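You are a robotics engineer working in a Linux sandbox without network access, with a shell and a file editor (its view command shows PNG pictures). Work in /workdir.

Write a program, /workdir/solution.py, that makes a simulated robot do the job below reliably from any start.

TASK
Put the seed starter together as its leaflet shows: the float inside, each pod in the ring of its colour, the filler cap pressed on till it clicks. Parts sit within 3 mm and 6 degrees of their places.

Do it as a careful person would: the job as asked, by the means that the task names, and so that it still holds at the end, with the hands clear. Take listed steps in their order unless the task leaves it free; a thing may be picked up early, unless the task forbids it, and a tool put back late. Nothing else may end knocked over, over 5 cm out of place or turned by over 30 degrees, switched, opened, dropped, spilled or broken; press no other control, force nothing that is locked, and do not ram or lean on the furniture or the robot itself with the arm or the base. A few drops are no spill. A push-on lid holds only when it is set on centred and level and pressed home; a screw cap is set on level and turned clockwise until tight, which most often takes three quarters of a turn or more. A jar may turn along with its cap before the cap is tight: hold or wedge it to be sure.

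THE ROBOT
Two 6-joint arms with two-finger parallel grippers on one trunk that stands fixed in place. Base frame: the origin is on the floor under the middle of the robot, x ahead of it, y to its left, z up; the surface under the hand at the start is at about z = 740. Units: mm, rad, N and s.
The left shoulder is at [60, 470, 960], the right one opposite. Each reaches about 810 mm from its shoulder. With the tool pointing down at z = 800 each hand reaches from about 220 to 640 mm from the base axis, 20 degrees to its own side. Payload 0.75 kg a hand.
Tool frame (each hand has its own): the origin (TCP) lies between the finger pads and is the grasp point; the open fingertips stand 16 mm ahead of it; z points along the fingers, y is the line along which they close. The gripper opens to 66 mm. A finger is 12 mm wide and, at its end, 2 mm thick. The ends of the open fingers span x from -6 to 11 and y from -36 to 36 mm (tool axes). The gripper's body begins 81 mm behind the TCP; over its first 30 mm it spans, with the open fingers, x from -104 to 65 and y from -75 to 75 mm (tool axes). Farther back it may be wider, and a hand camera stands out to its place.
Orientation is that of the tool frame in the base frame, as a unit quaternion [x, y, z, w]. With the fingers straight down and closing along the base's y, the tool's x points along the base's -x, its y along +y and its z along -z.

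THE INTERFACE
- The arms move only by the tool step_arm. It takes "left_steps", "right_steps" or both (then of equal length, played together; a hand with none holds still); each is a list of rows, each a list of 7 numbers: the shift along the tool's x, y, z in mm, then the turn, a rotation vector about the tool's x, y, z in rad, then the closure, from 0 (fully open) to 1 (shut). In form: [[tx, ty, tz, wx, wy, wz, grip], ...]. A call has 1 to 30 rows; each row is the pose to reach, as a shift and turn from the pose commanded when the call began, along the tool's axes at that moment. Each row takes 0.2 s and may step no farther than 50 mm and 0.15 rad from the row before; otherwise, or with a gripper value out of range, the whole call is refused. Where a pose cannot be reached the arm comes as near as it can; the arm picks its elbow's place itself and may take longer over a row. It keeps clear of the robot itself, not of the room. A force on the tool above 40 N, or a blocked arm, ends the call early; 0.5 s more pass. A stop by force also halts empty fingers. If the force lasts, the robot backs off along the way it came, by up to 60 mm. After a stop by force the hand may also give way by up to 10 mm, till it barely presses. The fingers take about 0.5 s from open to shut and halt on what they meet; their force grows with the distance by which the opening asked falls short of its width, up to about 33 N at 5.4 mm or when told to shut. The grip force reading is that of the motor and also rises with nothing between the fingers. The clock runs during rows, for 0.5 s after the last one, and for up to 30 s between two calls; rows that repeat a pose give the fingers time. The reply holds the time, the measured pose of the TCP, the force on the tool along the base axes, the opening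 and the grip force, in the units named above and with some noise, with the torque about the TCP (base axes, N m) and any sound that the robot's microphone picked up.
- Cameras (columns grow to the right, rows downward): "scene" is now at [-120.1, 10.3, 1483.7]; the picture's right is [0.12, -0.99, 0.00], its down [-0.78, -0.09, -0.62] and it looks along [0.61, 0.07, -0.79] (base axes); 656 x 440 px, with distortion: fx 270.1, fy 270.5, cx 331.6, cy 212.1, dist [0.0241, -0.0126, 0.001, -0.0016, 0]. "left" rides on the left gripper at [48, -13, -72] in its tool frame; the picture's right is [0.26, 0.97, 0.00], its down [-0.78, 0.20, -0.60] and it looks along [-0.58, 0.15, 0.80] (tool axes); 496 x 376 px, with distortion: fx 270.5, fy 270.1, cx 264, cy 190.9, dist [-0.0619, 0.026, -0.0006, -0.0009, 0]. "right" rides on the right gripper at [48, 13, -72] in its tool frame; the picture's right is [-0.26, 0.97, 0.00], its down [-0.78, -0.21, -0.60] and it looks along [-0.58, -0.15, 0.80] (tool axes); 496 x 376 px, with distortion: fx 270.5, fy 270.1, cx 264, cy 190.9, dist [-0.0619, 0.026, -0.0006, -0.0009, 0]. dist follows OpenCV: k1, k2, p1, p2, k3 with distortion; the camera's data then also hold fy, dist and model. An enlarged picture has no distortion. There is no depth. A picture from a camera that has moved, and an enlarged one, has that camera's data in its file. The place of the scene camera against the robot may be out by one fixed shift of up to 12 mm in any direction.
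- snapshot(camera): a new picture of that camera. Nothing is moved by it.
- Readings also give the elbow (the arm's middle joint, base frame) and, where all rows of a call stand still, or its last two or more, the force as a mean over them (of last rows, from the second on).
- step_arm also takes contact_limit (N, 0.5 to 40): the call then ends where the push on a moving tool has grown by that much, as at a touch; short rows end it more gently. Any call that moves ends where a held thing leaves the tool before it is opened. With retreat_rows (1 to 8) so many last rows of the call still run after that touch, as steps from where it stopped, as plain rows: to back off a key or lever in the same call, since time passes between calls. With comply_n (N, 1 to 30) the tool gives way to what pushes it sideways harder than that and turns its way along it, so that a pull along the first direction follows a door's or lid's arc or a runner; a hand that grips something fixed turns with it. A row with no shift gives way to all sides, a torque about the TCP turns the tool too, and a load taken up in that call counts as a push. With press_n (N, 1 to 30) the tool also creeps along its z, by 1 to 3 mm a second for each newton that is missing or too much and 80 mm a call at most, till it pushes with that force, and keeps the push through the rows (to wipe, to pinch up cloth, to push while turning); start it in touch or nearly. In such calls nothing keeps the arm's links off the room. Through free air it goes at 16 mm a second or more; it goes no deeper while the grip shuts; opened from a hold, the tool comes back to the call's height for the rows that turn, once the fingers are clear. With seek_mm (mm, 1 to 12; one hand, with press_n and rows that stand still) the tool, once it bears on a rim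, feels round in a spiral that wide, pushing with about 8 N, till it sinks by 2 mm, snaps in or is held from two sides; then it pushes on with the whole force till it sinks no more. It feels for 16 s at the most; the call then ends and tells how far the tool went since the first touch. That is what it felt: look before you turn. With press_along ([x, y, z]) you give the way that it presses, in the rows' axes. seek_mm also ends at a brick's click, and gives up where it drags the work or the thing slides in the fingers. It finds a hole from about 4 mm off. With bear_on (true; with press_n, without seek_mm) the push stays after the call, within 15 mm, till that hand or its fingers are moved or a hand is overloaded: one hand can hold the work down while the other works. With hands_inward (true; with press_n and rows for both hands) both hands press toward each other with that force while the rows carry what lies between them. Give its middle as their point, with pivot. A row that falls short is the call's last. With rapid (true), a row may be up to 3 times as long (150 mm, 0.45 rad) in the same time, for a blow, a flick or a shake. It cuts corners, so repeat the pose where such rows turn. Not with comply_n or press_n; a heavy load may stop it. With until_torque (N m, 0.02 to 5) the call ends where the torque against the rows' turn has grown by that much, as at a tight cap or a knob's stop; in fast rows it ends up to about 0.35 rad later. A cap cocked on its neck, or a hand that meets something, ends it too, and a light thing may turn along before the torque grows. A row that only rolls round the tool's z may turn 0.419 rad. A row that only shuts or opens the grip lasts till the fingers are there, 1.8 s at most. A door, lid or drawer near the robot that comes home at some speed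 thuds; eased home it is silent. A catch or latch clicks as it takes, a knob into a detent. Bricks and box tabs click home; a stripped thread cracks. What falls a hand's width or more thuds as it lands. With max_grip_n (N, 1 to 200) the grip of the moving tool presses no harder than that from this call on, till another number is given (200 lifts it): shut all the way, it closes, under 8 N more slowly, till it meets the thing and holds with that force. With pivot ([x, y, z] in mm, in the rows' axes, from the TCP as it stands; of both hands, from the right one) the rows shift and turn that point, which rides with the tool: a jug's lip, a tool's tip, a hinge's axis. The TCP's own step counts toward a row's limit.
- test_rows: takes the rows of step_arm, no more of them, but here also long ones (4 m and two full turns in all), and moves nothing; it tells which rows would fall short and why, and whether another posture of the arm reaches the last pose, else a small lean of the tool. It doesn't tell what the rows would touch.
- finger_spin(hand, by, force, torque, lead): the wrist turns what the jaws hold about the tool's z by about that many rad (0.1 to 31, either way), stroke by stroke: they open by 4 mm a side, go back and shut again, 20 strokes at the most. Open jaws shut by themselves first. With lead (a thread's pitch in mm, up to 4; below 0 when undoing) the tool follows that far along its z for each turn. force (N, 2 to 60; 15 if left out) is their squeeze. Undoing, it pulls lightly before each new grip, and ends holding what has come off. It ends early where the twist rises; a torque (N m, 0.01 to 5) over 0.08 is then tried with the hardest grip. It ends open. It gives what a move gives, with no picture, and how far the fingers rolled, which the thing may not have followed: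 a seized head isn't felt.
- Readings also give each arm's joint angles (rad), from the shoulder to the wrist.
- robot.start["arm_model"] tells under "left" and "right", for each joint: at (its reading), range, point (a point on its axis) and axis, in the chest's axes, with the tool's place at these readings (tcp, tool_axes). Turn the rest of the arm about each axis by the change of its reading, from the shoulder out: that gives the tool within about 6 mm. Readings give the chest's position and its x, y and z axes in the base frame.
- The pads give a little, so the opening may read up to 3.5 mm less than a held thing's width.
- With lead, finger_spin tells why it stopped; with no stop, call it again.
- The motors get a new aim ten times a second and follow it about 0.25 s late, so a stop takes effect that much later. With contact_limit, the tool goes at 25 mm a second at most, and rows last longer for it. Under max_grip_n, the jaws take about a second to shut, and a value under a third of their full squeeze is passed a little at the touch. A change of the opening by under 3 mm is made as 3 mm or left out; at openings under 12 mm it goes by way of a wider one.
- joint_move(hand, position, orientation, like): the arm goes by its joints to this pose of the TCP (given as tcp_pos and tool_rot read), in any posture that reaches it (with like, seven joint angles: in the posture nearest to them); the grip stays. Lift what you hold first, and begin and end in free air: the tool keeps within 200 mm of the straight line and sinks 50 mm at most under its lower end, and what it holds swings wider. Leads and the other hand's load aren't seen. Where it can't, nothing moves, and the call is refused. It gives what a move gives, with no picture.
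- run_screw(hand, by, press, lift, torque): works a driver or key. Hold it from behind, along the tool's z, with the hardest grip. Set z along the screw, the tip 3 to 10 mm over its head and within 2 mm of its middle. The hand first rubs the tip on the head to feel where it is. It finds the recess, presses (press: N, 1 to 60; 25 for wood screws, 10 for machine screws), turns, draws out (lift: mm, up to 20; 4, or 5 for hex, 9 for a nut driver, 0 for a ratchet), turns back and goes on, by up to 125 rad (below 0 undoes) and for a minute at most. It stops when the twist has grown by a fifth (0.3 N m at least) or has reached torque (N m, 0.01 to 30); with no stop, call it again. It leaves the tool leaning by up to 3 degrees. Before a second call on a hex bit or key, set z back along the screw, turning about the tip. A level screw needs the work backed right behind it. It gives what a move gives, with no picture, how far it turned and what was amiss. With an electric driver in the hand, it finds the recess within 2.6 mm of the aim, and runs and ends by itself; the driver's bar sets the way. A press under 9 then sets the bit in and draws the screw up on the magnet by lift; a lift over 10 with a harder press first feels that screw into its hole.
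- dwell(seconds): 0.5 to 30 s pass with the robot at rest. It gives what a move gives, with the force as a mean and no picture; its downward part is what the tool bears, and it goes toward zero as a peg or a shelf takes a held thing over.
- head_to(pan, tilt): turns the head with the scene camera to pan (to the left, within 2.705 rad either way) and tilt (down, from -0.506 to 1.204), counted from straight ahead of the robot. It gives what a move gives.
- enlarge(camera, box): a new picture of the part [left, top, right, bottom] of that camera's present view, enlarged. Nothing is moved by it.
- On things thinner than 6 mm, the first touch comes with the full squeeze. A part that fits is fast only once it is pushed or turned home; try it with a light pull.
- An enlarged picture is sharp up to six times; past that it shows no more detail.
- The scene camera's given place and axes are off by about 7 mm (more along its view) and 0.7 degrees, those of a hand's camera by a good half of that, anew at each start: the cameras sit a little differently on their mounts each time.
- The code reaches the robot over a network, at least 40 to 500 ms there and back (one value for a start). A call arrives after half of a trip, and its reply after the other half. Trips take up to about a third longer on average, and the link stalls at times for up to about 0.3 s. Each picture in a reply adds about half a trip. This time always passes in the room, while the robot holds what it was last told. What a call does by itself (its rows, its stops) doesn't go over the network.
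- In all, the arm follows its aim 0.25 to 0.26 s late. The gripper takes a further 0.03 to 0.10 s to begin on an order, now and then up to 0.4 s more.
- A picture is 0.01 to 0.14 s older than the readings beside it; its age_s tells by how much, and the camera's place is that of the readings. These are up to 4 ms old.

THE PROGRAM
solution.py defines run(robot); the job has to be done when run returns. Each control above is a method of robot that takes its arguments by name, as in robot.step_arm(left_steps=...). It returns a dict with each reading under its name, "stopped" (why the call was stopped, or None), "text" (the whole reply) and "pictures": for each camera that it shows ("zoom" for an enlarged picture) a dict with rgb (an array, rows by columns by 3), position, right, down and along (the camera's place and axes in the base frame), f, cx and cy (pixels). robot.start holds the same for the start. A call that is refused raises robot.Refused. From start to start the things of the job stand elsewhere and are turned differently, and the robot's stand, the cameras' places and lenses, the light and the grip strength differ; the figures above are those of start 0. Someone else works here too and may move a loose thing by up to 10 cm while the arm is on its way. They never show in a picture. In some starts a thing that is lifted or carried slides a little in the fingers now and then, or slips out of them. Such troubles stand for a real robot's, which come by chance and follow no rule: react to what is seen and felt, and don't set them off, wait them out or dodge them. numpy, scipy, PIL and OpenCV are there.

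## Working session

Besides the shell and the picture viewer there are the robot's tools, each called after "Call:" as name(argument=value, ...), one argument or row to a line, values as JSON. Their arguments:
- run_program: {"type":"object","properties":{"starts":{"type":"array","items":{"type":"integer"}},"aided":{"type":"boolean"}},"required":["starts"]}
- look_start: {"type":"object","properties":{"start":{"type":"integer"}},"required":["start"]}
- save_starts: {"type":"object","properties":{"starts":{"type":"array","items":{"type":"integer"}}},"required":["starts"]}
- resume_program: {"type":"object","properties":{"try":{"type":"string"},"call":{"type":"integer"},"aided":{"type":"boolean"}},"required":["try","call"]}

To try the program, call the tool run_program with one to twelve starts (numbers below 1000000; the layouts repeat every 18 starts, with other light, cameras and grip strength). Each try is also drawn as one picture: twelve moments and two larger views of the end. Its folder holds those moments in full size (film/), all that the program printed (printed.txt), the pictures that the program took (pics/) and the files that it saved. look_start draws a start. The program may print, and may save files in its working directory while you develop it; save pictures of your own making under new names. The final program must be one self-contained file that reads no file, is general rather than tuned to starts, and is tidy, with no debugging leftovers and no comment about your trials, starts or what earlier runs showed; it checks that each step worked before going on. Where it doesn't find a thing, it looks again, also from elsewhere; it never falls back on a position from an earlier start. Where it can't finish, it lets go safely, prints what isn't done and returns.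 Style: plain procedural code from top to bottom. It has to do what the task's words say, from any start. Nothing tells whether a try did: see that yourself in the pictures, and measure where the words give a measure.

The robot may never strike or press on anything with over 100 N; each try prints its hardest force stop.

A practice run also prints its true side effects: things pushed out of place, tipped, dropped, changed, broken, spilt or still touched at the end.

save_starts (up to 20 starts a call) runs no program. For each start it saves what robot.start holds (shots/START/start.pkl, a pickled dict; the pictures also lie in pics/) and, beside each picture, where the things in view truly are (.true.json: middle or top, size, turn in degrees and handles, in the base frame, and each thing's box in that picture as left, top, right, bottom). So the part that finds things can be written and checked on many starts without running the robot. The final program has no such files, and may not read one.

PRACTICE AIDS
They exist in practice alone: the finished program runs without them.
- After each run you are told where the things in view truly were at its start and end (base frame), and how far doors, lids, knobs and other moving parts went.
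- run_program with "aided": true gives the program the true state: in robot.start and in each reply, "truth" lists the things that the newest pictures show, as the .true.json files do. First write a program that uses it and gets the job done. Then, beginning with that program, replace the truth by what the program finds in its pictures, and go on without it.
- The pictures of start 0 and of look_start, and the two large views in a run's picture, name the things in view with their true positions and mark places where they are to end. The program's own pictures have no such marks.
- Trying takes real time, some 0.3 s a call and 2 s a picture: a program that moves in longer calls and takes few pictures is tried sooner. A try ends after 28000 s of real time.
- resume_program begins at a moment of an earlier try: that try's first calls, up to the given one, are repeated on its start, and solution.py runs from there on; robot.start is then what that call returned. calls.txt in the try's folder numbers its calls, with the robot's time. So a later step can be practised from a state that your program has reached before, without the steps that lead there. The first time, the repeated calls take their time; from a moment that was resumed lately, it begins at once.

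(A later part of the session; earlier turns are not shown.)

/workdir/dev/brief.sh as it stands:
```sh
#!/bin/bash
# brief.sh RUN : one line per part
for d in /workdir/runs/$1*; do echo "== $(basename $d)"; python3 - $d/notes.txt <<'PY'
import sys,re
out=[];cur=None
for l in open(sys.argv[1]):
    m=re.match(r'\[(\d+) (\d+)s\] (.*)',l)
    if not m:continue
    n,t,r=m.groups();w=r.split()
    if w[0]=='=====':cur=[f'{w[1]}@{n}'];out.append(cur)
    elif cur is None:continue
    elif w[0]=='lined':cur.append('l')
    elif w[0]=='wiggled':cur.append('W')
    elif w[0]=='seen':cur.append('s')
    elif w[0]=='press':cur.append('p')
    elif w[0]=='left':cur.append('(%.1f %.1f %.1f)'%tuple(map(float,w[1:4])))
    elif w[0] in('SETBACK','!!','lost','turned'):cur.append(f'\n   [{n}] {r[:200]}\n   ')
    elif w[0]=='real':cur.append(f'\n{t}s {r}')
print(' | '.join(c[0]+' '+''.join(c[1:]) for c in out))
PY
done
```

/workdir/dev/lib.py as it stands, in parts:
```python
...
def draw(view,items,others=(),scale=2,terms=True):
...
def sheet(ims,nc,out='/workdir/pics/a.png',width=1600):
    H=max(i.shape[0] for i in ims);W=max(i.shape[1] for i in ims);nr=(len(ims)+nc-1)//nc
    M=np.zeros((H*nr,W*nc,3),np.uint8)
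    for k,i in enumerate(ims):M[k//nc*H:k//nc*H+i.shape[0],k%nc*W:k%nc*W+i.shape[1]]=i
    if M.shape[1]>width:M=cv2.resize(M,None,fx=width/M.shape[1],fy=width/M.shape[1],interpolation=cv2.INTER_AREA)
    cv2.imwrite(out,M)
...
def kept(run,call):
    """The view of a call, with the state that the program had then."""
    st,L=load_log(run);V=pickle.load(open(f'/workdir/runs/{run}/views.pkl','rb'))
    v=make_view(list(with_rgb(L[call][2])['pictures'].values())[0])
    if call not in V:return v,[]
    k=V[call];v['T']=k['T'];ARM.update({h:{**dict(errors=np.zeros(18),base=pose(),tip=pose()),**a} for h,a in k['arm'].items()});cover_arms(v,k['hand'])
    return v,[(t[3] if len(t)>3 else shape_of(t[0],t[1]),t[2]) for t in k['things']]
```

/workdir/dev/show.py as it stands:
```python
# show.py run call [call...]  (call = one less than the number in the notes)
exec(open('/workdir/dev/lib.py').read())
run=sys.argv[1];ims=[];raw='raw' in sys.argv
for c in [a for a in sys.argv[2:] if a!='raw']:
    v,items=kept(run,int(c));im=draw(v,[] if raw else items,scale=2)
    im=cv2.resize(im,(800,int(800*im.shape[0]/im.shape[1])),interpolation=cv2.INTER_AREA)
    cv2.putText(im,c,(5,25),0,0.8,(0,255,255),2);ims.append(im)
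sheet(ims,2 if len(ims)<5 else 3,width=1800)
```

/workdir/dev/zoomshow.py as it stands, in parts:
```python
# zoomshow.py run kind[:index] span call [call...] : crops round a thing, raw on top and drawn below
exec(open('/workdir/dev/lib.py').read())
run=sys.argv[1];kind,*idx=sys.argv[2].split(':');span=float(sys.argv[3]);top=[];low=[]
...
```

Call:
run_program(
  starts=[22,23,24,25],
)

```text
start 22: the program ran to its end; ended at 79 s after 67 calls; force stops 0; side effects: none; picture: runs/020_start22/film.png
truly, at the start (base frame, mm): seed starter tank middle [497.0, 13.0, 782.0], turned -87.0 degrees; level float middle [532.0, -433.0, 790.0], turned -97.0 degrees; grow deck middle [466.0, 345.0, 754.0], turned -78.0 degrees; red seed pod middle [667.0, -302.0, 785.0], turned -92.0 degrees; pod dome middle [391.0, -197.0, 755.0], turned -81.0 degrees; blue seed pod middle [597.0, -368.0, 785.0], turned -92.0 degrees; pod dome middle [456.0, -213.0, 755.0], turned -89.0 degrees; yellow seed pod middle [669.0, -234.0, 785.0], turned -92.0 degrees; pod dome middle [414.0, -329.0, 755.0], turned -62.0 degrees; yellow seed pod middle [599.0, -300.0, 785.0], turned -92.0 degrees; pod dome middle [520.0, -184.0, 755.0], turned -95.0 degrees; red seed pod middle [601.0, -232.0, 785.0], turned -92.0 degrees; pod dome middle [519.0, -252.0, 755.0], turned -100.0 degrees; blue seed pod middle [665.0, -370.0, 785.0], turned -92.0 degrees; pod dome middle [515.0, -353.0, 755.0], turned -82.0 degrees; lamp post middle [649.0, -434.0, 847.0], turned -92.0 degrees
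truly, at the end (base frame, mm): seed starter tank middle [497.0, 13.0, 782.0], turned -87.0 degrees; level float middle [532.0, -433.0, 790.0], turned -97.0 degrees; grow deck middle [466.0, 345.0, 754.0], turned -78.0 degrees; red seed pod middle [667.0, -302.0, 785.0], turned -92.0 degrees; pod dome middle [391.0, -197.0, 755.0], turned -81.0 degrees; blue seed pod middle [597.0, -368.0, 785.0], turned -92.0 degrees; pod dome middle [456.0, -213.0, 755.0], turned -89.0 degrees; yellow seed pod middle [669.0, -234.0, 785.0], turned -92.0 degrees; pod dome middle [414.0, -329.0, 755.0], turned -62.0 degrees; yellow seed pod middle [599.0, -300.0, 785.0], turned -92.0 degrees; pod dome middle [520.0, -184.0, 755.0], turned -95.0 degrees; red seed pod middle [601.0, -232.0, 785.0], turned -92.0 degrees; pod dome middle [519.0, -252.0, 755.0], turned -100.0 degrees; blue seed pod middle [665.0, -370.0, 785.0], turned -92.0 degrees; pod dome middle [515.0, -353.0, 755.0], turned -82.0 degrees; lamp post middle [649.0, -434.0, 847.0], turned -92.0 degrees
Setback: the tank is not where it was
Setback: the tank is not where it was
Setback: the tank is not where it was
Setback: the tank is not where it was
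Setback: the tank is not where it was
Setback: the tank is not where it was
Not done: float, deck, cap, red pod, yellow pod, blue pod, red pod, yellow pod, blue pod, dome, dome, dome, dome, dome, dome, post, lamp

start 23: the program ran to its end; ended at 642 s after 618 calls; force stops 0; side effects: none; picture: runs/020_start23/film.png
truly, at the start (base frame, mm): seed starter tank middle [509.0, 18.0, 782.0], turned -80.0 degrees; level float middle [489.0, -344.0, 790.0], turned -103.0 degrees; grow deck middle [475.0, 383.0, 754.0], turned -84.0 degrees; red seed pod middle [661.0, -284.0, 785.0], turned -88.0 degrees; pod dome middle [428.0, -190.0, 755.0], turned -96.0 degrees; blue seed pod middle [595.0, -355.0, 785.0], turned -88.0 degrees; pod dome middle [449.0, -256.0, 755.0], turned -100.0 degrees; yellow seed pod middle [658.0, -216.0, 785.0], turned -88.0 degrees; pod dome middle [331.0, -339.0, 755.0], turned -63.0 degrees; yellow seed pod middle [593.0, -287.0, 785.0], turned -88.0 degrees; pod dome middle [519.0, -193.0, 755.0], turned -96.0 degrees; red seed pod middle [590.0, -219.0, 785.0], turned -88.0 degrees; pod dome middle [522.0, -267.0, 755.0], turned -96.0 degrees; blue seed pod middle [663.0, -352.0, 785.0], turned -88.0 degrees; pod dome middle [428.0, -323.0, 755.0], turned -76.0 degrees; lamp post middle [652.0, -417.0, 847.0], turned -88.0 degrees
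truly, at the end (base frame, mm): seed starter tank middle [334.0, 21.0, 782.0], turned -87.0 degrees; level float middle [361.0, -78.0, 798.0], turned -70.0 degrees; grow deck middle [314.0, 18.0, 831.0], turned -87.0 degrees; red seed pod middle [270.0, 54.0, 816.0], turned -47.0 degrees; pod dome middle [270.0, 54.0, 852.0], turned -132.0 degrees; blue seed pod middle [354.0, 58.0, 816.0], turned 13.0 degrees; pod dome middle [355.0, 58.0, 852.0], turned -127.0 degrees; yellow seed pod middle [358.0, -8.0, 815.0], turned -105.0 degrees; pod dome middle [350.0, 124.0, 851.0], turned -90.0 degrees; yellow seed pod middle [265.0, 118.0, 815.0], turned -36.0 degrees; pod dome middle [274.0, -14.0, 852.0], turned -64.0 degrees; red seed pod middle [350.0, 124.0, 815.0], turned 4.0 degrees; pod dome middle [359.0, -8.0, 851.0], turned -23.0 degrees; blue seed pod middle [274.0, -13.0, 816.0], turned -28.0 degrees; pod dome middle [265.0, 118.0, 851.0], turned 30.0 degrees; lamp post middle [419.0, 26.0, 883.0], turned -86.0 degrees
Setback: the dome is not where it was
Setback: no lamp can be taken to its place
Setback: no lamp can be taken to its place
Setback: no lamp can be taken to its place
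Setback: no lamp can be taken to its place
Setback: no lamp can be taken to its place
Not done: lamp

start 24: the program ran to its end; ended at 800 s after 605 calls; force stops 0; side effects: none; picture: runs/020_start24/film.png
truly, at the start (base frame, mm): seed starter tank middle [529.0, 25.0, 782.0], turned -89.0 degrees; level float middle [531.0, -279.0, 790.0], turned -77.0 degrees; grow deck middle [430.0, 360.0, 754.0], turned -98.0 degrees; red seed pod middle [667.0, -242.0, 785.0], turned -90.0 degrees; pod dome middle [334.0, -90.0, 755.0], turned -126.0 degrees; blue seed pod middle [599.0, -310.0, 785.0], turned -90.0 degrees; pod dome middle [454.0, -269.0, 755.0], turned -92.0 degrees; yellow seed pod middle [667.0, -174.0, 785.0], turned -90.0 degrees; pod dome middle [351.0, -353.0, 755.0], turned -76.0 degrees; yellow seed pod middle [599.0, -242.0, 785.0], turned -90.0 degrees; pod dome middle [508.0, -193.0, 755.0], turned -109.0 degrees; red seed pod middle [599.0, -174.0, 785.0], turned -90.0 degrees; pod dome middle [389.0, -176.0, 755.0], turned -68.0 degrees; blue seed pod middle [667.0, -310.0, 785.0], turned -90.0 degrees; pod dome middle [520.0, -352.0, 755.0], turned -87.0 degrees; lamp post middle [653.0, -374.0, 847.0], turned -90.0 degrees
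truly, at the end (base frame, mm): seed starter tank middle [350.0, 37.0, 782.0], turned -89.0 degrees; level float middle [373.0, -63.0, 798.0], turned -48.0 degrees; grow deck middle [331.0, 37.0, 831.0], turned -89.0 degrees; red seed pod middle [287.0, 74.0, 816.0], turned -95.0 degrees; pod dome middle [286.0, 140.0, 851.0], turned -168.0 degrees; blue seed pod middle [371.0, 75.0, 816.0], turned -32.0 degrees; pod dome middle [371.0, 75.0, 852.0], turned -123.0 degrees; yellow seed pod middle [373.0, 9.0, 815.0], turned -77.0 degrees; pod dome middle [371.0, 140.0, 851.0], turned 41.0 degrees; yellow seed pod middle [287.0, 139.0, 815.0], turned -77.0 degrees; pod dome middle [289.0, 7.0, 852.0], turned -58.0 degrees; red seed pod middle [370.0, 141.0, 815.0], turned -53.0 degrees; pod dome middle [287.0, 73.0, 852.0], turned -120.0 degrees; blue seed pod middle [289.0, 8.0, 816.0], turned -83.0 degrees; pod dome middle [373.0, 9.0, 851.0], turned -16.0 degrees; lamp post middle [652.0, -374.0, 847.0], turned -89.0 degrees
Setback: the right arm was stopped: stopped in row 14 (right hand): the held thing left the tool; the commanded pose is now the measured one
Setback: no post can be taken to its place
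Setback: no post can be taken to its place
Setback: no post can be taken to its place
Setback: no post can be taken to its place
Setback: no post can be taken to its place
Not done: post, lamp

start 25: the program ran to its end; ended at 894 s after 767 calls; force stops 0; side effects: none; picture: runs/020_start25/film.png
truly, at the start (base frame, mm): seed starter tank middle [539.0, 35.0, 782.0], turned -89.0 degrees; level float middle [498.0, -439.0, 790.0], turned -89.0 degrees; grow deck middle [411.0, 359.0, 754.0], turned -95.0 degrees; red seed pod middle [656.0, -271.0, 785.0], turned -88.0 degrees; pod dome middle [322.0, -133.0, 755.0], turned -73.0 degrees; blue seed pod middle [591.0, -342.0, 785.0], turned -88.0 degrees; pod dome middle [371.0, -282.0, 755.0], turned -63.0 degrees; yellow seed pod middle [653.0, -204.0, 785.0], turned -88.0 degrees; pod dome middle [349.0, -204.0, 755.0], turned -114.0 degrees; yellow seed pod middle [588.0, -274.0, 785.0], turned -88.0 degrees; pod dome middle [505.0, -166.0, 755.0], turned -84.0 degrees; red seed pod middle [585.0, -206.0, 785.0], turned -88.0 degrees; pod dome middle [495.0, -258.0, 755.0], turned -67.0 degrees; blue seed pod middle [658.0, -339.0, 785.0], turned -88.0 degrees; pod dome middle [506.0, -344.0, 755.0], turned -93.0 degrees; lamp post middle [647.0, -404.0, 847.0], turned -88.0 degrees
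truly, at the end (base frame, mm): seed starter tank middle [324.0, 10.0, 782.0], turned -86.0 degrees; level float middle [351.0, -89.0, 798.0], turned -54.0 degrees; grow deck middle [305.0, 8.0, 831.0], turned -86.0 degrees; red seed pod middle [261.0, 42.0, 816.0], turned -63.0 degrees; pod dome middle [341.0, 112.0, 851.0], turned -154.0 degrees; blue seed pod middle [345.0, 48.0, 816.0], turned 37.0 degrees; pod dome middle [257.0, 108.0, 851.0], turned -87.0 degrees; yellow seed pod middle [349.0, -18.0, 815.0], turned -64.0 degrees; pod dome middle [346.0, 48.0, 852.0], turned -159.0 degrees; yellow seed pod middle [256.0, 108.0, 815.0], turned -28.0 degrees; pod dome middle [266.0, -24.0, 852.0], turned -91.0 degrees; red seed pod middle [341.0, 113.0, 815.0], turned -36.0 degrees; pod dome middle [349.0, -17.0, 851.0], turned -3.0 degrees; blue seed pod middle [266.0, -24.0, 816.0], turned 12.0 degrees; pod dome middle [260.0, 43.0, 852.0], turned 2.0 degrees; lamp post middle [407.0, 16.0, 883.0], turned -86.0 degrees
Setback: the cap does not sit right
Setback: the red pod is not seen where it should be
Setback: the red pod is not seen where it should be
Done.
```

```bash
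cd /workdir; dev/brief.sh 020
```

```text
== 020_start22
float@20 
   [22] SETBACK the tank is not where it was
    | float@29 
   [31] SETBACK the tank is not where it was
    | float@38 
   [40] SETBACK the tank is not where it was
    | float@47 
   [49] SETBACK the tank is not where it was
    | float@56 
   [58] SETBACK the tank is not where it was
    | float@65 
   [67] SETBACK the tank is not where it was
   
79s real 85.09 cpu 20.95
== 020_start23
float@20  | float@37 ls(1.6 -0.2 0.2) | deck@67 lls(0.3 2.3 2.6) | cap@106 l
   [122] !! step_arm None (heard: snap)
   s(0.3 -0.5 1.0) | pod@136 ls(0.8 -0.5 0.3) | pod@171 ls(0.7 -0.5 0.6) | pod@202 ls(0.5 -0.3 0.4) | pod@232 ls(0.9 -0.4 0.3) | pod@262 ls(0.9 -0.9 0.1) | pod@292 ls(0.4 -0.8 0.5) | dome@323 lls(2.2 -0.7 1.6) | dome@367 
   [369] SETBACK the dome is not where it was
   
   [376] lost dome 0.00
    | dome@376 ls(2.7 -0.5 1.2) | dome@410 ls(1.9 -0.5 1.1) | dome@442 ls(2.0 -0.3 1.4) | dome@479 ls(2.1 -0.6 2.3) | dome@511 ls(1.6 -0.6 1.3) | post@543 lls(0.5 0.7 0.9) | lamp@594 
   [594] SETBACK no lamp can be taken to its place
    | lamp@600 
   [600] SETBACK no lamp can be taken to its place
    | lamp@606 
   [606] SETBACK no lamp can be taken to its place
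    | lamp@612 
   [612] SETBACK no lamp can be taken to its place
    | lamp@618 
   [618] SETBACK no lamp can be taken to its place
   
634s real 884.81 cpu 114.90
== 020_start24
float@20  | float@41  | float@59 ls(1.1 0.3 0.2) | deck@90 llls(0.7 0.2 0.1) | cap@131 llWllllWsp
   [186] !! step_arm None (heard: snap)
   p(0.3 -0.3 0.6) | pod@197 ls(0.6 -0.5 0.2) | pod@227 ls(0.9 -0.7 0.2) | pod@258 ls(0.5 -0.6 0.8) | pod@288 ls(0.5 -0.8 0.2) | pod@323 ls(0.8 -1.0 0.5) | pod@353 ls(1.2 -0.2 1.3) | dome@385 ls
   [405] !! step_arm stopped in row 14 (right hand): the held thing left the tool; the commanded pose is now the measured one (stopped in row 14 (right hand): the held thing left the tool; the commanded pose i
   
   [405] SETBACK the right arm was stopped: stopped in row 14 (right hand): the held thing left the tool; the commanded pose is now the measured one
    | dome@414 ls(2.4 -0.4 0.7) | dome@448 ls(1.8 -0.5 1.1) | dome@480 ls(2.5 -0.6 1.7) | dome@514 ls(0.7 -1.5 2.7) | dome@549 ls(1.7 0.2 1.6) | post@581 
   [581] SETBACK no post can be taken to its place
    | post@587 
   [587] SETBACK no post can be taken to its place
    | post@593 
   [593] SETBACK no post can be taken to its place
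    | post@599 
   [599] SETBACK no post can be taken to its place
    | post@605 
   [605] SETBACK no post can be taken to its place
   
782s real 972.49 cpu 107.28
== 020_start25
float@20  | float@41  | float@59 ls(1.6 0.2 0.5) | deck@89 llss(1.0 0.3 0.1) | cap@130 lWs(3.0 0.1 12.4)
   [157] SETBACK the cap does not sit right
    | cap@164 lllWs
   [207] !! step_arm None (heard: snap)
   p(0.3 -0.3 0.8) | pod@218 lss(0.5 -5.0 0.7) | pod@255 ls(0.2 -0.6 0.5) | pod@285 ls(1.0 -0.6 0.4) | pod@317 l
   [336] SETBACK the red pod is not seen where it should be
    | pod@344 
   [347] SETBACK the red pod is not seen where it should be
    | pod@355  | pod@368 ls(0.6 -0.9 0.3) | pod@402 ls(1.1 -0.9 0.1) | pod@432 ls(0.4 -1.0 0.8) | dome@462 ls(2.1 -0.5 1.3) | dome@497 ls(1.9 -0.4 1.7) | dome@530 ls(1.9 -0.6 0.6) | dome@565 ls(1.6 -0.9 2.5) | dome@597 ls(2.4 -0.9 2.2) | dome@629 ls(1.2 -0.6 1.1) | post@662 ls(0.5 -1.9 0.1) | lamp@704 llWlls(0.5 -2.2 1.7)
893s real 1152.88 cpu 141.85
```

```bash
cd /workdir; head -42 runs/020_start22/notes.txt | grep -v "found\|seated" | cut -c1-220; grep -m3 "locate\|look_at" runs/019_start22/notes.txt | cut -c1-200; echo; grep -h "plan lamp\|plan post\|found lamp" runs/020_start2[345]/notes.txt | uniq -f2 | cut -c1-200; echo; awk '/^\[39[0-9] /,/^\[414 /' runs/020_start24/notes.txt | grep -v "settle\|seated\|slides" | cut -c1-220
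```

```text
[3 2s] mount left 0.99 0.80 [0.8 1.0 1.1 -0.2 -0.5 0.1]
[5 6s] mount left 1.00 0.84 [1.2 0.6 1.2 -0.1 -0.5 0.2]
[8 8s] mount right 1.00 0.84 [-2.9 -0.0 2.5 -0.1 -0.1 -0.1]
[10 11s] mount right 1.00 0.85 [-2.7 -0.4 2.6 -0.1 0.0 -0.2]
[20 13s] level [0.0 0.0 -5.3 -0.1 -0.5 0.0]
[20 13s] rings (red blue yellow yellow red blue)
[20 13s] ===== float
[20 13s] plan tank 8.45 left
[20 13s] travel left [385.1 28.5 878.9] height 878.90 spare 0 (259 44)
[22 23s] locate 6 [7.0 2.0] [-6.8 2.7 -8.5 4.1 0.2 -7.1] 0.52 215
[22 23s] look_at tank [0.4 12.6 -6.0 0.5 -3.3 0.1] [5.5 -4.6 0.6 -0.5 0.3 5.9] ((0.31 101) (0.08 14))
[22 23s] SETBACK the tank is not where it was
[22 23s] travel left [467.3 470.0 1044.9] height 881.90 spare 0 (38 260)
[29 28s] assembly [0.0 0.2 -0.0 -0.0 0.1 -0.0] 0.83 0.83 False
[29 28s] state 29
[29 28s] ===== float
[29 28s] plan tank 8.45 left
[29 28s] travel left [385.1 28.7 878.9] height 878.92 spare 0 (260 36)
[31 34s] locate 6 [7.0 2.0] [-7.5 11.1 -4.3 4.5 -0.2 -7.3] 0.49 202
[31 34s] look_at tank [1.2 4.9 -6.1 -0.6 -3.3 -0.7] [4.0 -3.1 0.5 -0.3 0.3 4.2] ((0.24 77) (0.10 16))
[31 34s] SETBACK the tank is not where it was
[31 34s] travel left [467.3 470.0 1044.9] height 877.20 spare 0 (35 260)
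[22 23s] locate 6 [-7.3 4.1 -9.4 3.9 0.2 -7.1] 0.48 195
[22 23s] look_at tank [-4.4 4.0 2.1 0.2 -0.4 0.4] [-2.0 -0.4 -0.3 0.4 -0.4 2.1] ((0.42 121) (0.89 101))
[31 34s] locate 1 [-3.8 1.5 1.5 0.7 -1.8 0.7] 0.75 370

[20 11s] found lamp [687.3 335.0 739.6] 20.61 0.94 216 0.75
[543 583s] plan post [645.7 -420.6 746.2] 4.31 right 35.00
[594 634s] plan lamp [689.0 335.7 738.0] -inf None False
[600 634s] plan lamp [689.1 335.7 738.0] -inf None False
[606 634s] plan lamp [689.1 335.8 737.9] -inf None False
[612 634s] plan lamp [689.2 335.8 737.9] -inf None False
[618 634s] plan lamp [689.3 335.8 737.8] -inf None False
[20 14s] found lamp [620.0 381.7 739.7] -7.54 0.95 228 0.76
[581 782s] plan post [644.7 -371.0 745.4] -0.89 right 35.00
[587 782s] plan post [644.7 -370.9 745.5] -0.89 right 35.00
[593 782s] plan post [644.6 -370.9 745.5] -0.89 right 35.00
[605 782s] plan post [644.5 -370.9 745.5] -0.89 right 35.00
[20 13s] found lamp [673.0 392.5 739.7] -23.61 0.93 215 0.73
[662 772s] plan post [655.4 -401.5 746.2] 5.30 right 35.00
[704 822s] plan lamp [673.6 393.1 739.1] 4.32 left 30.00

[391 518s] look_at dome [-0.0 0.0 -0.2 0.0 0.0 0.0] [0.1 -0.0 0.1 -0.0 -0.0 -0.0] ((0.63 108) (0.00 0))
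[392 521s] shut dome 42.40 6.50
[393 522s] travel right [356.6 134.6 901.3] height 891.02 spare -0.95 (38 25)
[395 529s] assembly [-0.0 0.1 -0.0 -0.0 0.0 0.0] 0.75 0.74 False
[396 529s] locate 1 [2.3 0.6] [-0.9 1.1 -0.5 -0.5 -0.8 -0.3] 0.90 295
[396 529s] observe [0.5 -1.3 0.4 0.3 0.4 -0.1] [0.1 0.4 0.1 -0.4 0.6 -0.1] [-3.3 -4.3 -0.4 1.1 -0.8 0.0] ((0.59 69) (0.00 0) (1.00 120) (0.70 314) (0.78 86) (0.28 279) (0.80 82) (1.00 14))
[399 533s] assembly [-0.7 -0.4 -0.0 0.0 0.0 0.4] 0.44 0.45 True
[400 533s] observe [-0.5 1.9 -0.1 -0.7 0.2 -0.0] [-0.1 -0.1 0.1 0.3 0.3 0.0] [1.6 1.8 -0.2 -0.4 0.3 -0.0] ((0.69 88) (0.00 0) (0.93 131) (0.74 280) (0.34 67) (0.41 359) (0.73 54) (0.00 0))
[400 533s] lined [-1.0 -0.6 -0.4 0.7 -0.3 0.1]
[401 536s] enter (3.62 -0.95 0.23) [5.2 9.9 -1.2]
[402 538s] down (1.99 -4.82 0.63) [-3.1 -7.1 1.7]
[403 538s] assembly [2.3 0.4 0.0 0.0 0.0 -0.3] 0.45 0.49 True
[404 538s] observe [0.5 -0.6 0.2 -0.0 0.0 -0.1] [-4.5 -5.0 16.8 11.0 -7.8 -0.4] [1.0 1.1 0.3 -0.7 0.5 0.0] ((0.54 64) (0.00 0) (1.00 89) (0.69 252) (0.59 139) (0.74 572) (0.89 25) (0.00 0))
[404 538s] seen 9.18 12.49 13.69
[405 543s] !! step_arm stopped in row 14 (right hand): the held thing left the tool; the commanded pose is now the measured one (stopped in row 14 (right hand): the held thing left the tool; the commanded pose is now the
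[405 543s] SETBACK the right arm was stopped: stopped in row 14 (right hand): the held thing left the tool; the commanded pose is now the measured one
[407 546s] travel right [462.1 -464.5 1047.6] height 901.09 spare 0 (-4 203)
[414 552s] assembly [6.8 6.1 -0.0 0.0 0.0 -0.5] 0.13 0.72 True
```

```bash
cd /workdir; python3 dev/show.py 020_start22 21 30
```

```text
(no output)
```

View /workdir/pics/a.png

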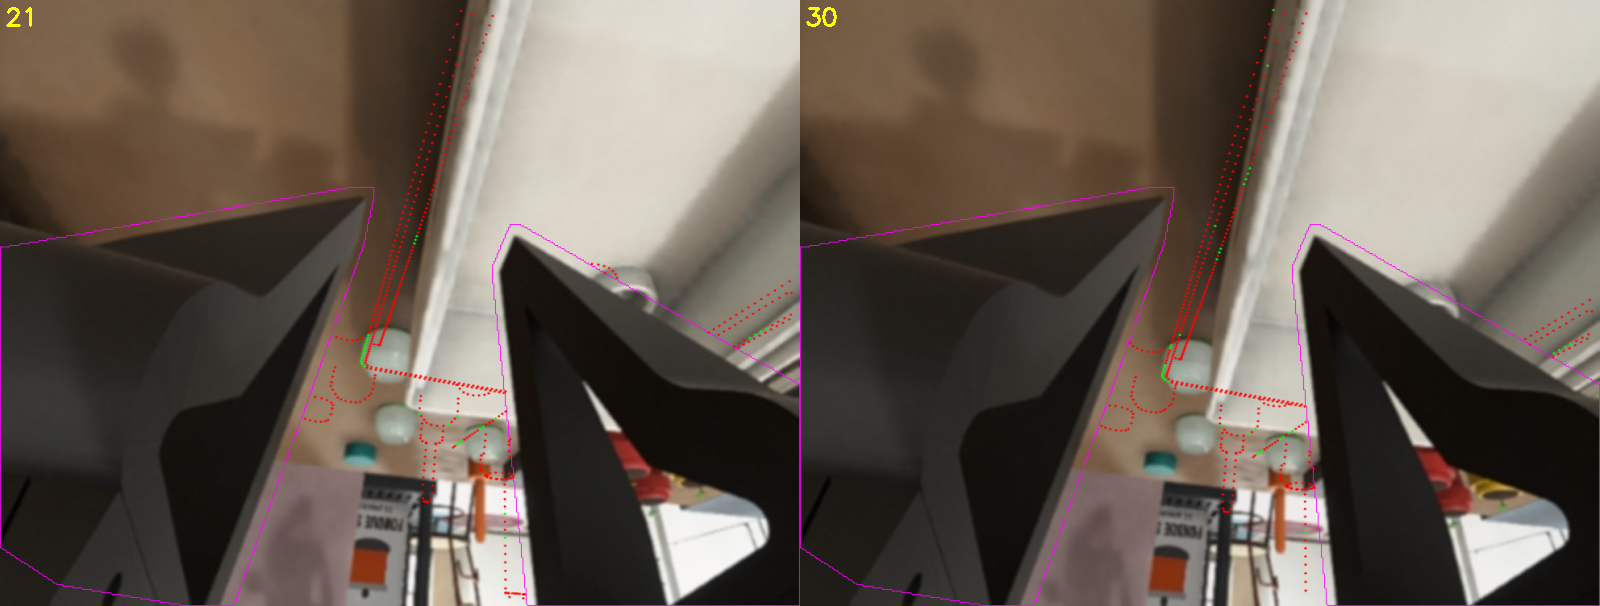

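```bash
cd /workdir; awk '/^\[317 /,/^\[369 /' runs/020_start25/notes.txt | grep -v "settle\|seated\|slides\|assembly\|look_at" | cut -c1-250 | head -24; awk '/^\[218 /,/^\[255 /' runs/020_start25/notes.txt | grep  "observe\|seen\|left\|down" | cut -c1-250;  python3 - <<'EOF'
exec(open('/workdir/dev/lib.py').read())
ims=[]
for run,c in (('020_start24',395),('020_start24',399),('020_start24',403),('020_start24',440),('020_start25',330),('020_start25',335)):
    try:v,items=kept(run,c)
    except Exception as e:print(c,e);continue
    im=draw(v,items,scale=2)[:520,200:820].copy();cv2.putText(im,str(c),(5,20),0,0.6,(0,255,255),2);ims.append(im)
sheet(ims,3,width=1900)
EOF
```

```text
[317 363s] state 317
[317 363s] ===== pod
[317 363s] plan red pod [663.2 -269.8 746.9] 7.13 right 30.00
[317 363s] travel right [631.4 -270.6 865.8] height 865.78 spare 0 (188 34)
[319 368s] locate 1 [2.3 0.6] [0.3 -0.2 0.4 -0.3 0.0 -0.5] 0.84 474
[324 374s] shut red pod 42.80 12.20
[325 375s] travel right [268.6 48.5 916.5] height 964.94 spare 0 (11 23)
[328 380s] locate 1 [2.3 0.6] [-0.1 -0.2 -0.1 0.2 -0.2 0.2] 0.83 563
[328 380s] observe [-0.1 0.2 0.2 -0.2 0.1 -0.0] [1.3 1.2 0.9 0.6 -0.7 -0.0] [-0.2 0.2 0.1 -0.0 0.1 -0.0] ((0.68 182) (0.00 0) (0.95 176) (0.92 271) (0.88 309) (0.96 293))
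[332 384s] observe [0.3 -0.2 0.2 -0.2 0.1 -0.2] [-0.0 -0.0 -0.0 -0.0 0.0 0.0] [0.0 0.0 -0.0 -0.0 0.1 -0.0] ((0.63 169) (0.00 0) (0.94 170) (0.91 234) (0.89 297) (0.96 186))
[332 384s] lined [-0.4 0.4 2.2 0.2 0.3 -0.2]
[333 386s] enter (0.95 37.49 0.32) [-0.1 -0.3 2.2]
[334 388s] down (1.16 -0.28 0.13) [0.0 1.2 7.4]
[336 388s] observe [-0.2 0.3 -0.1 0.1 -0.2 -0.0] [-5.7 -5.6 -1.0 -3.7 4.8 -0.3] [0.1 0.0 -0.1 -0.0 0.0 -0.1] ((0.43 59) (0.00 0) (0.71 119) (0.88 194) (0.79 324) (0.96 132))
[336 388s] SETBACK the red pod is not seen where it should be
[337 391s] travel right [478.8 -468.6 1045.1] height 928.29 spare -0.62 (8 179)
[344 396s] state 344
[344 396s] ===== pod
[344 396s] travel right [268.0 47.9 915.9] height 945.85 spare 0 (180 23)
[347 403s] observe [-0.5 0.4 0.2 0.1 0.1 0.1] [-5.5 -5.6 -0.9 -3.6 4.5 -0.3] [-0.0 -0.0 0.1 -0.0 0.0 0.0] ((0.40 57) (0.00 0) (0.95 182) (0.93 274) (0.90 318) (0.96 295))
[347 403s] SETBACK the red pod is not seen where it should be
[348 405s] travel right [478.6 -468.6 1044.9] height 971.33 spare 0 (60 179)
[355 410s] state 355
[355 410s] ===== pod
[230 266s] observe [-0.3 -0.5 0.4 -0.3 0.1 -0.2] [-0.2 0.7 0.4 0.7 0.2 0.0] [2.1 1.9 1.1 0.2 -0.1 -0.3] ((0.80 223) (0.00 0) (1.00 92) (0.87 435) (0.74 49) (0.30 174))
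[236 271s] observe [0.0 0.2 -0.0 0.1 0.1 -0.1] [-0.0 0.0 -0.1 -0.0 0.1 0.0] [-0.7 -1.1 1.1 0.2 -0.1 -0.1] ((0.82 228) (0.00 0) (1.00 120) (0.80 350) (0.77 86) (0.42 222))
[238 275s] down (2.17 -2.85 0.71) [-1.8 -1.3 7.4]
[240 275s] observe [1.6 2.1 -1.0 0.2 0.2 0.4] [-0.1 -0.1 -0.0 0.1 -0.0 -0.0] [-2.6 -2.4 0.7 0.1 -0.1 0.5] ((0.76 109) (0.00 0) (0.97 104) (0.79 282) (0.49 106) (0.92 363))
[240 275s] seen 3.81 -4.63 0.80
[241 280s] down (4.31 -4.51 0.95) [-4.3 -9.4 7.5]
[243 280s] observe [0.5 0.3 -0.5 0.1 0.0 0.0] [-0.2 0.3 0.2 0.3 0.1 -0.0] [-0.8 -0.2 0.3 -0.0 -0.1 0.1] ((0.81 116) (0.00 0) (0.99 103) (0.78 255) (0.48 106) (0.93 362))
[243 280s] seen 3.01 -5.05 0.83
[248 284s] observe [-1.8 -3.9 0.6 -0.0 0.1 0.1] [-2.4 -1.1 1.6 0.6 -0.2 -0.0] [0.4 -0.1 0.6 0.1 -0.0 -0.2] ((0.90 103) (1.00 28) (0.88 261) (0.75 304) (0.41 134) (0.76 355))
[248 284s] left 0.53 -5.02 0.68 [-0.1 -0.5 -5.0 0.4 0.5 -0.6]
```

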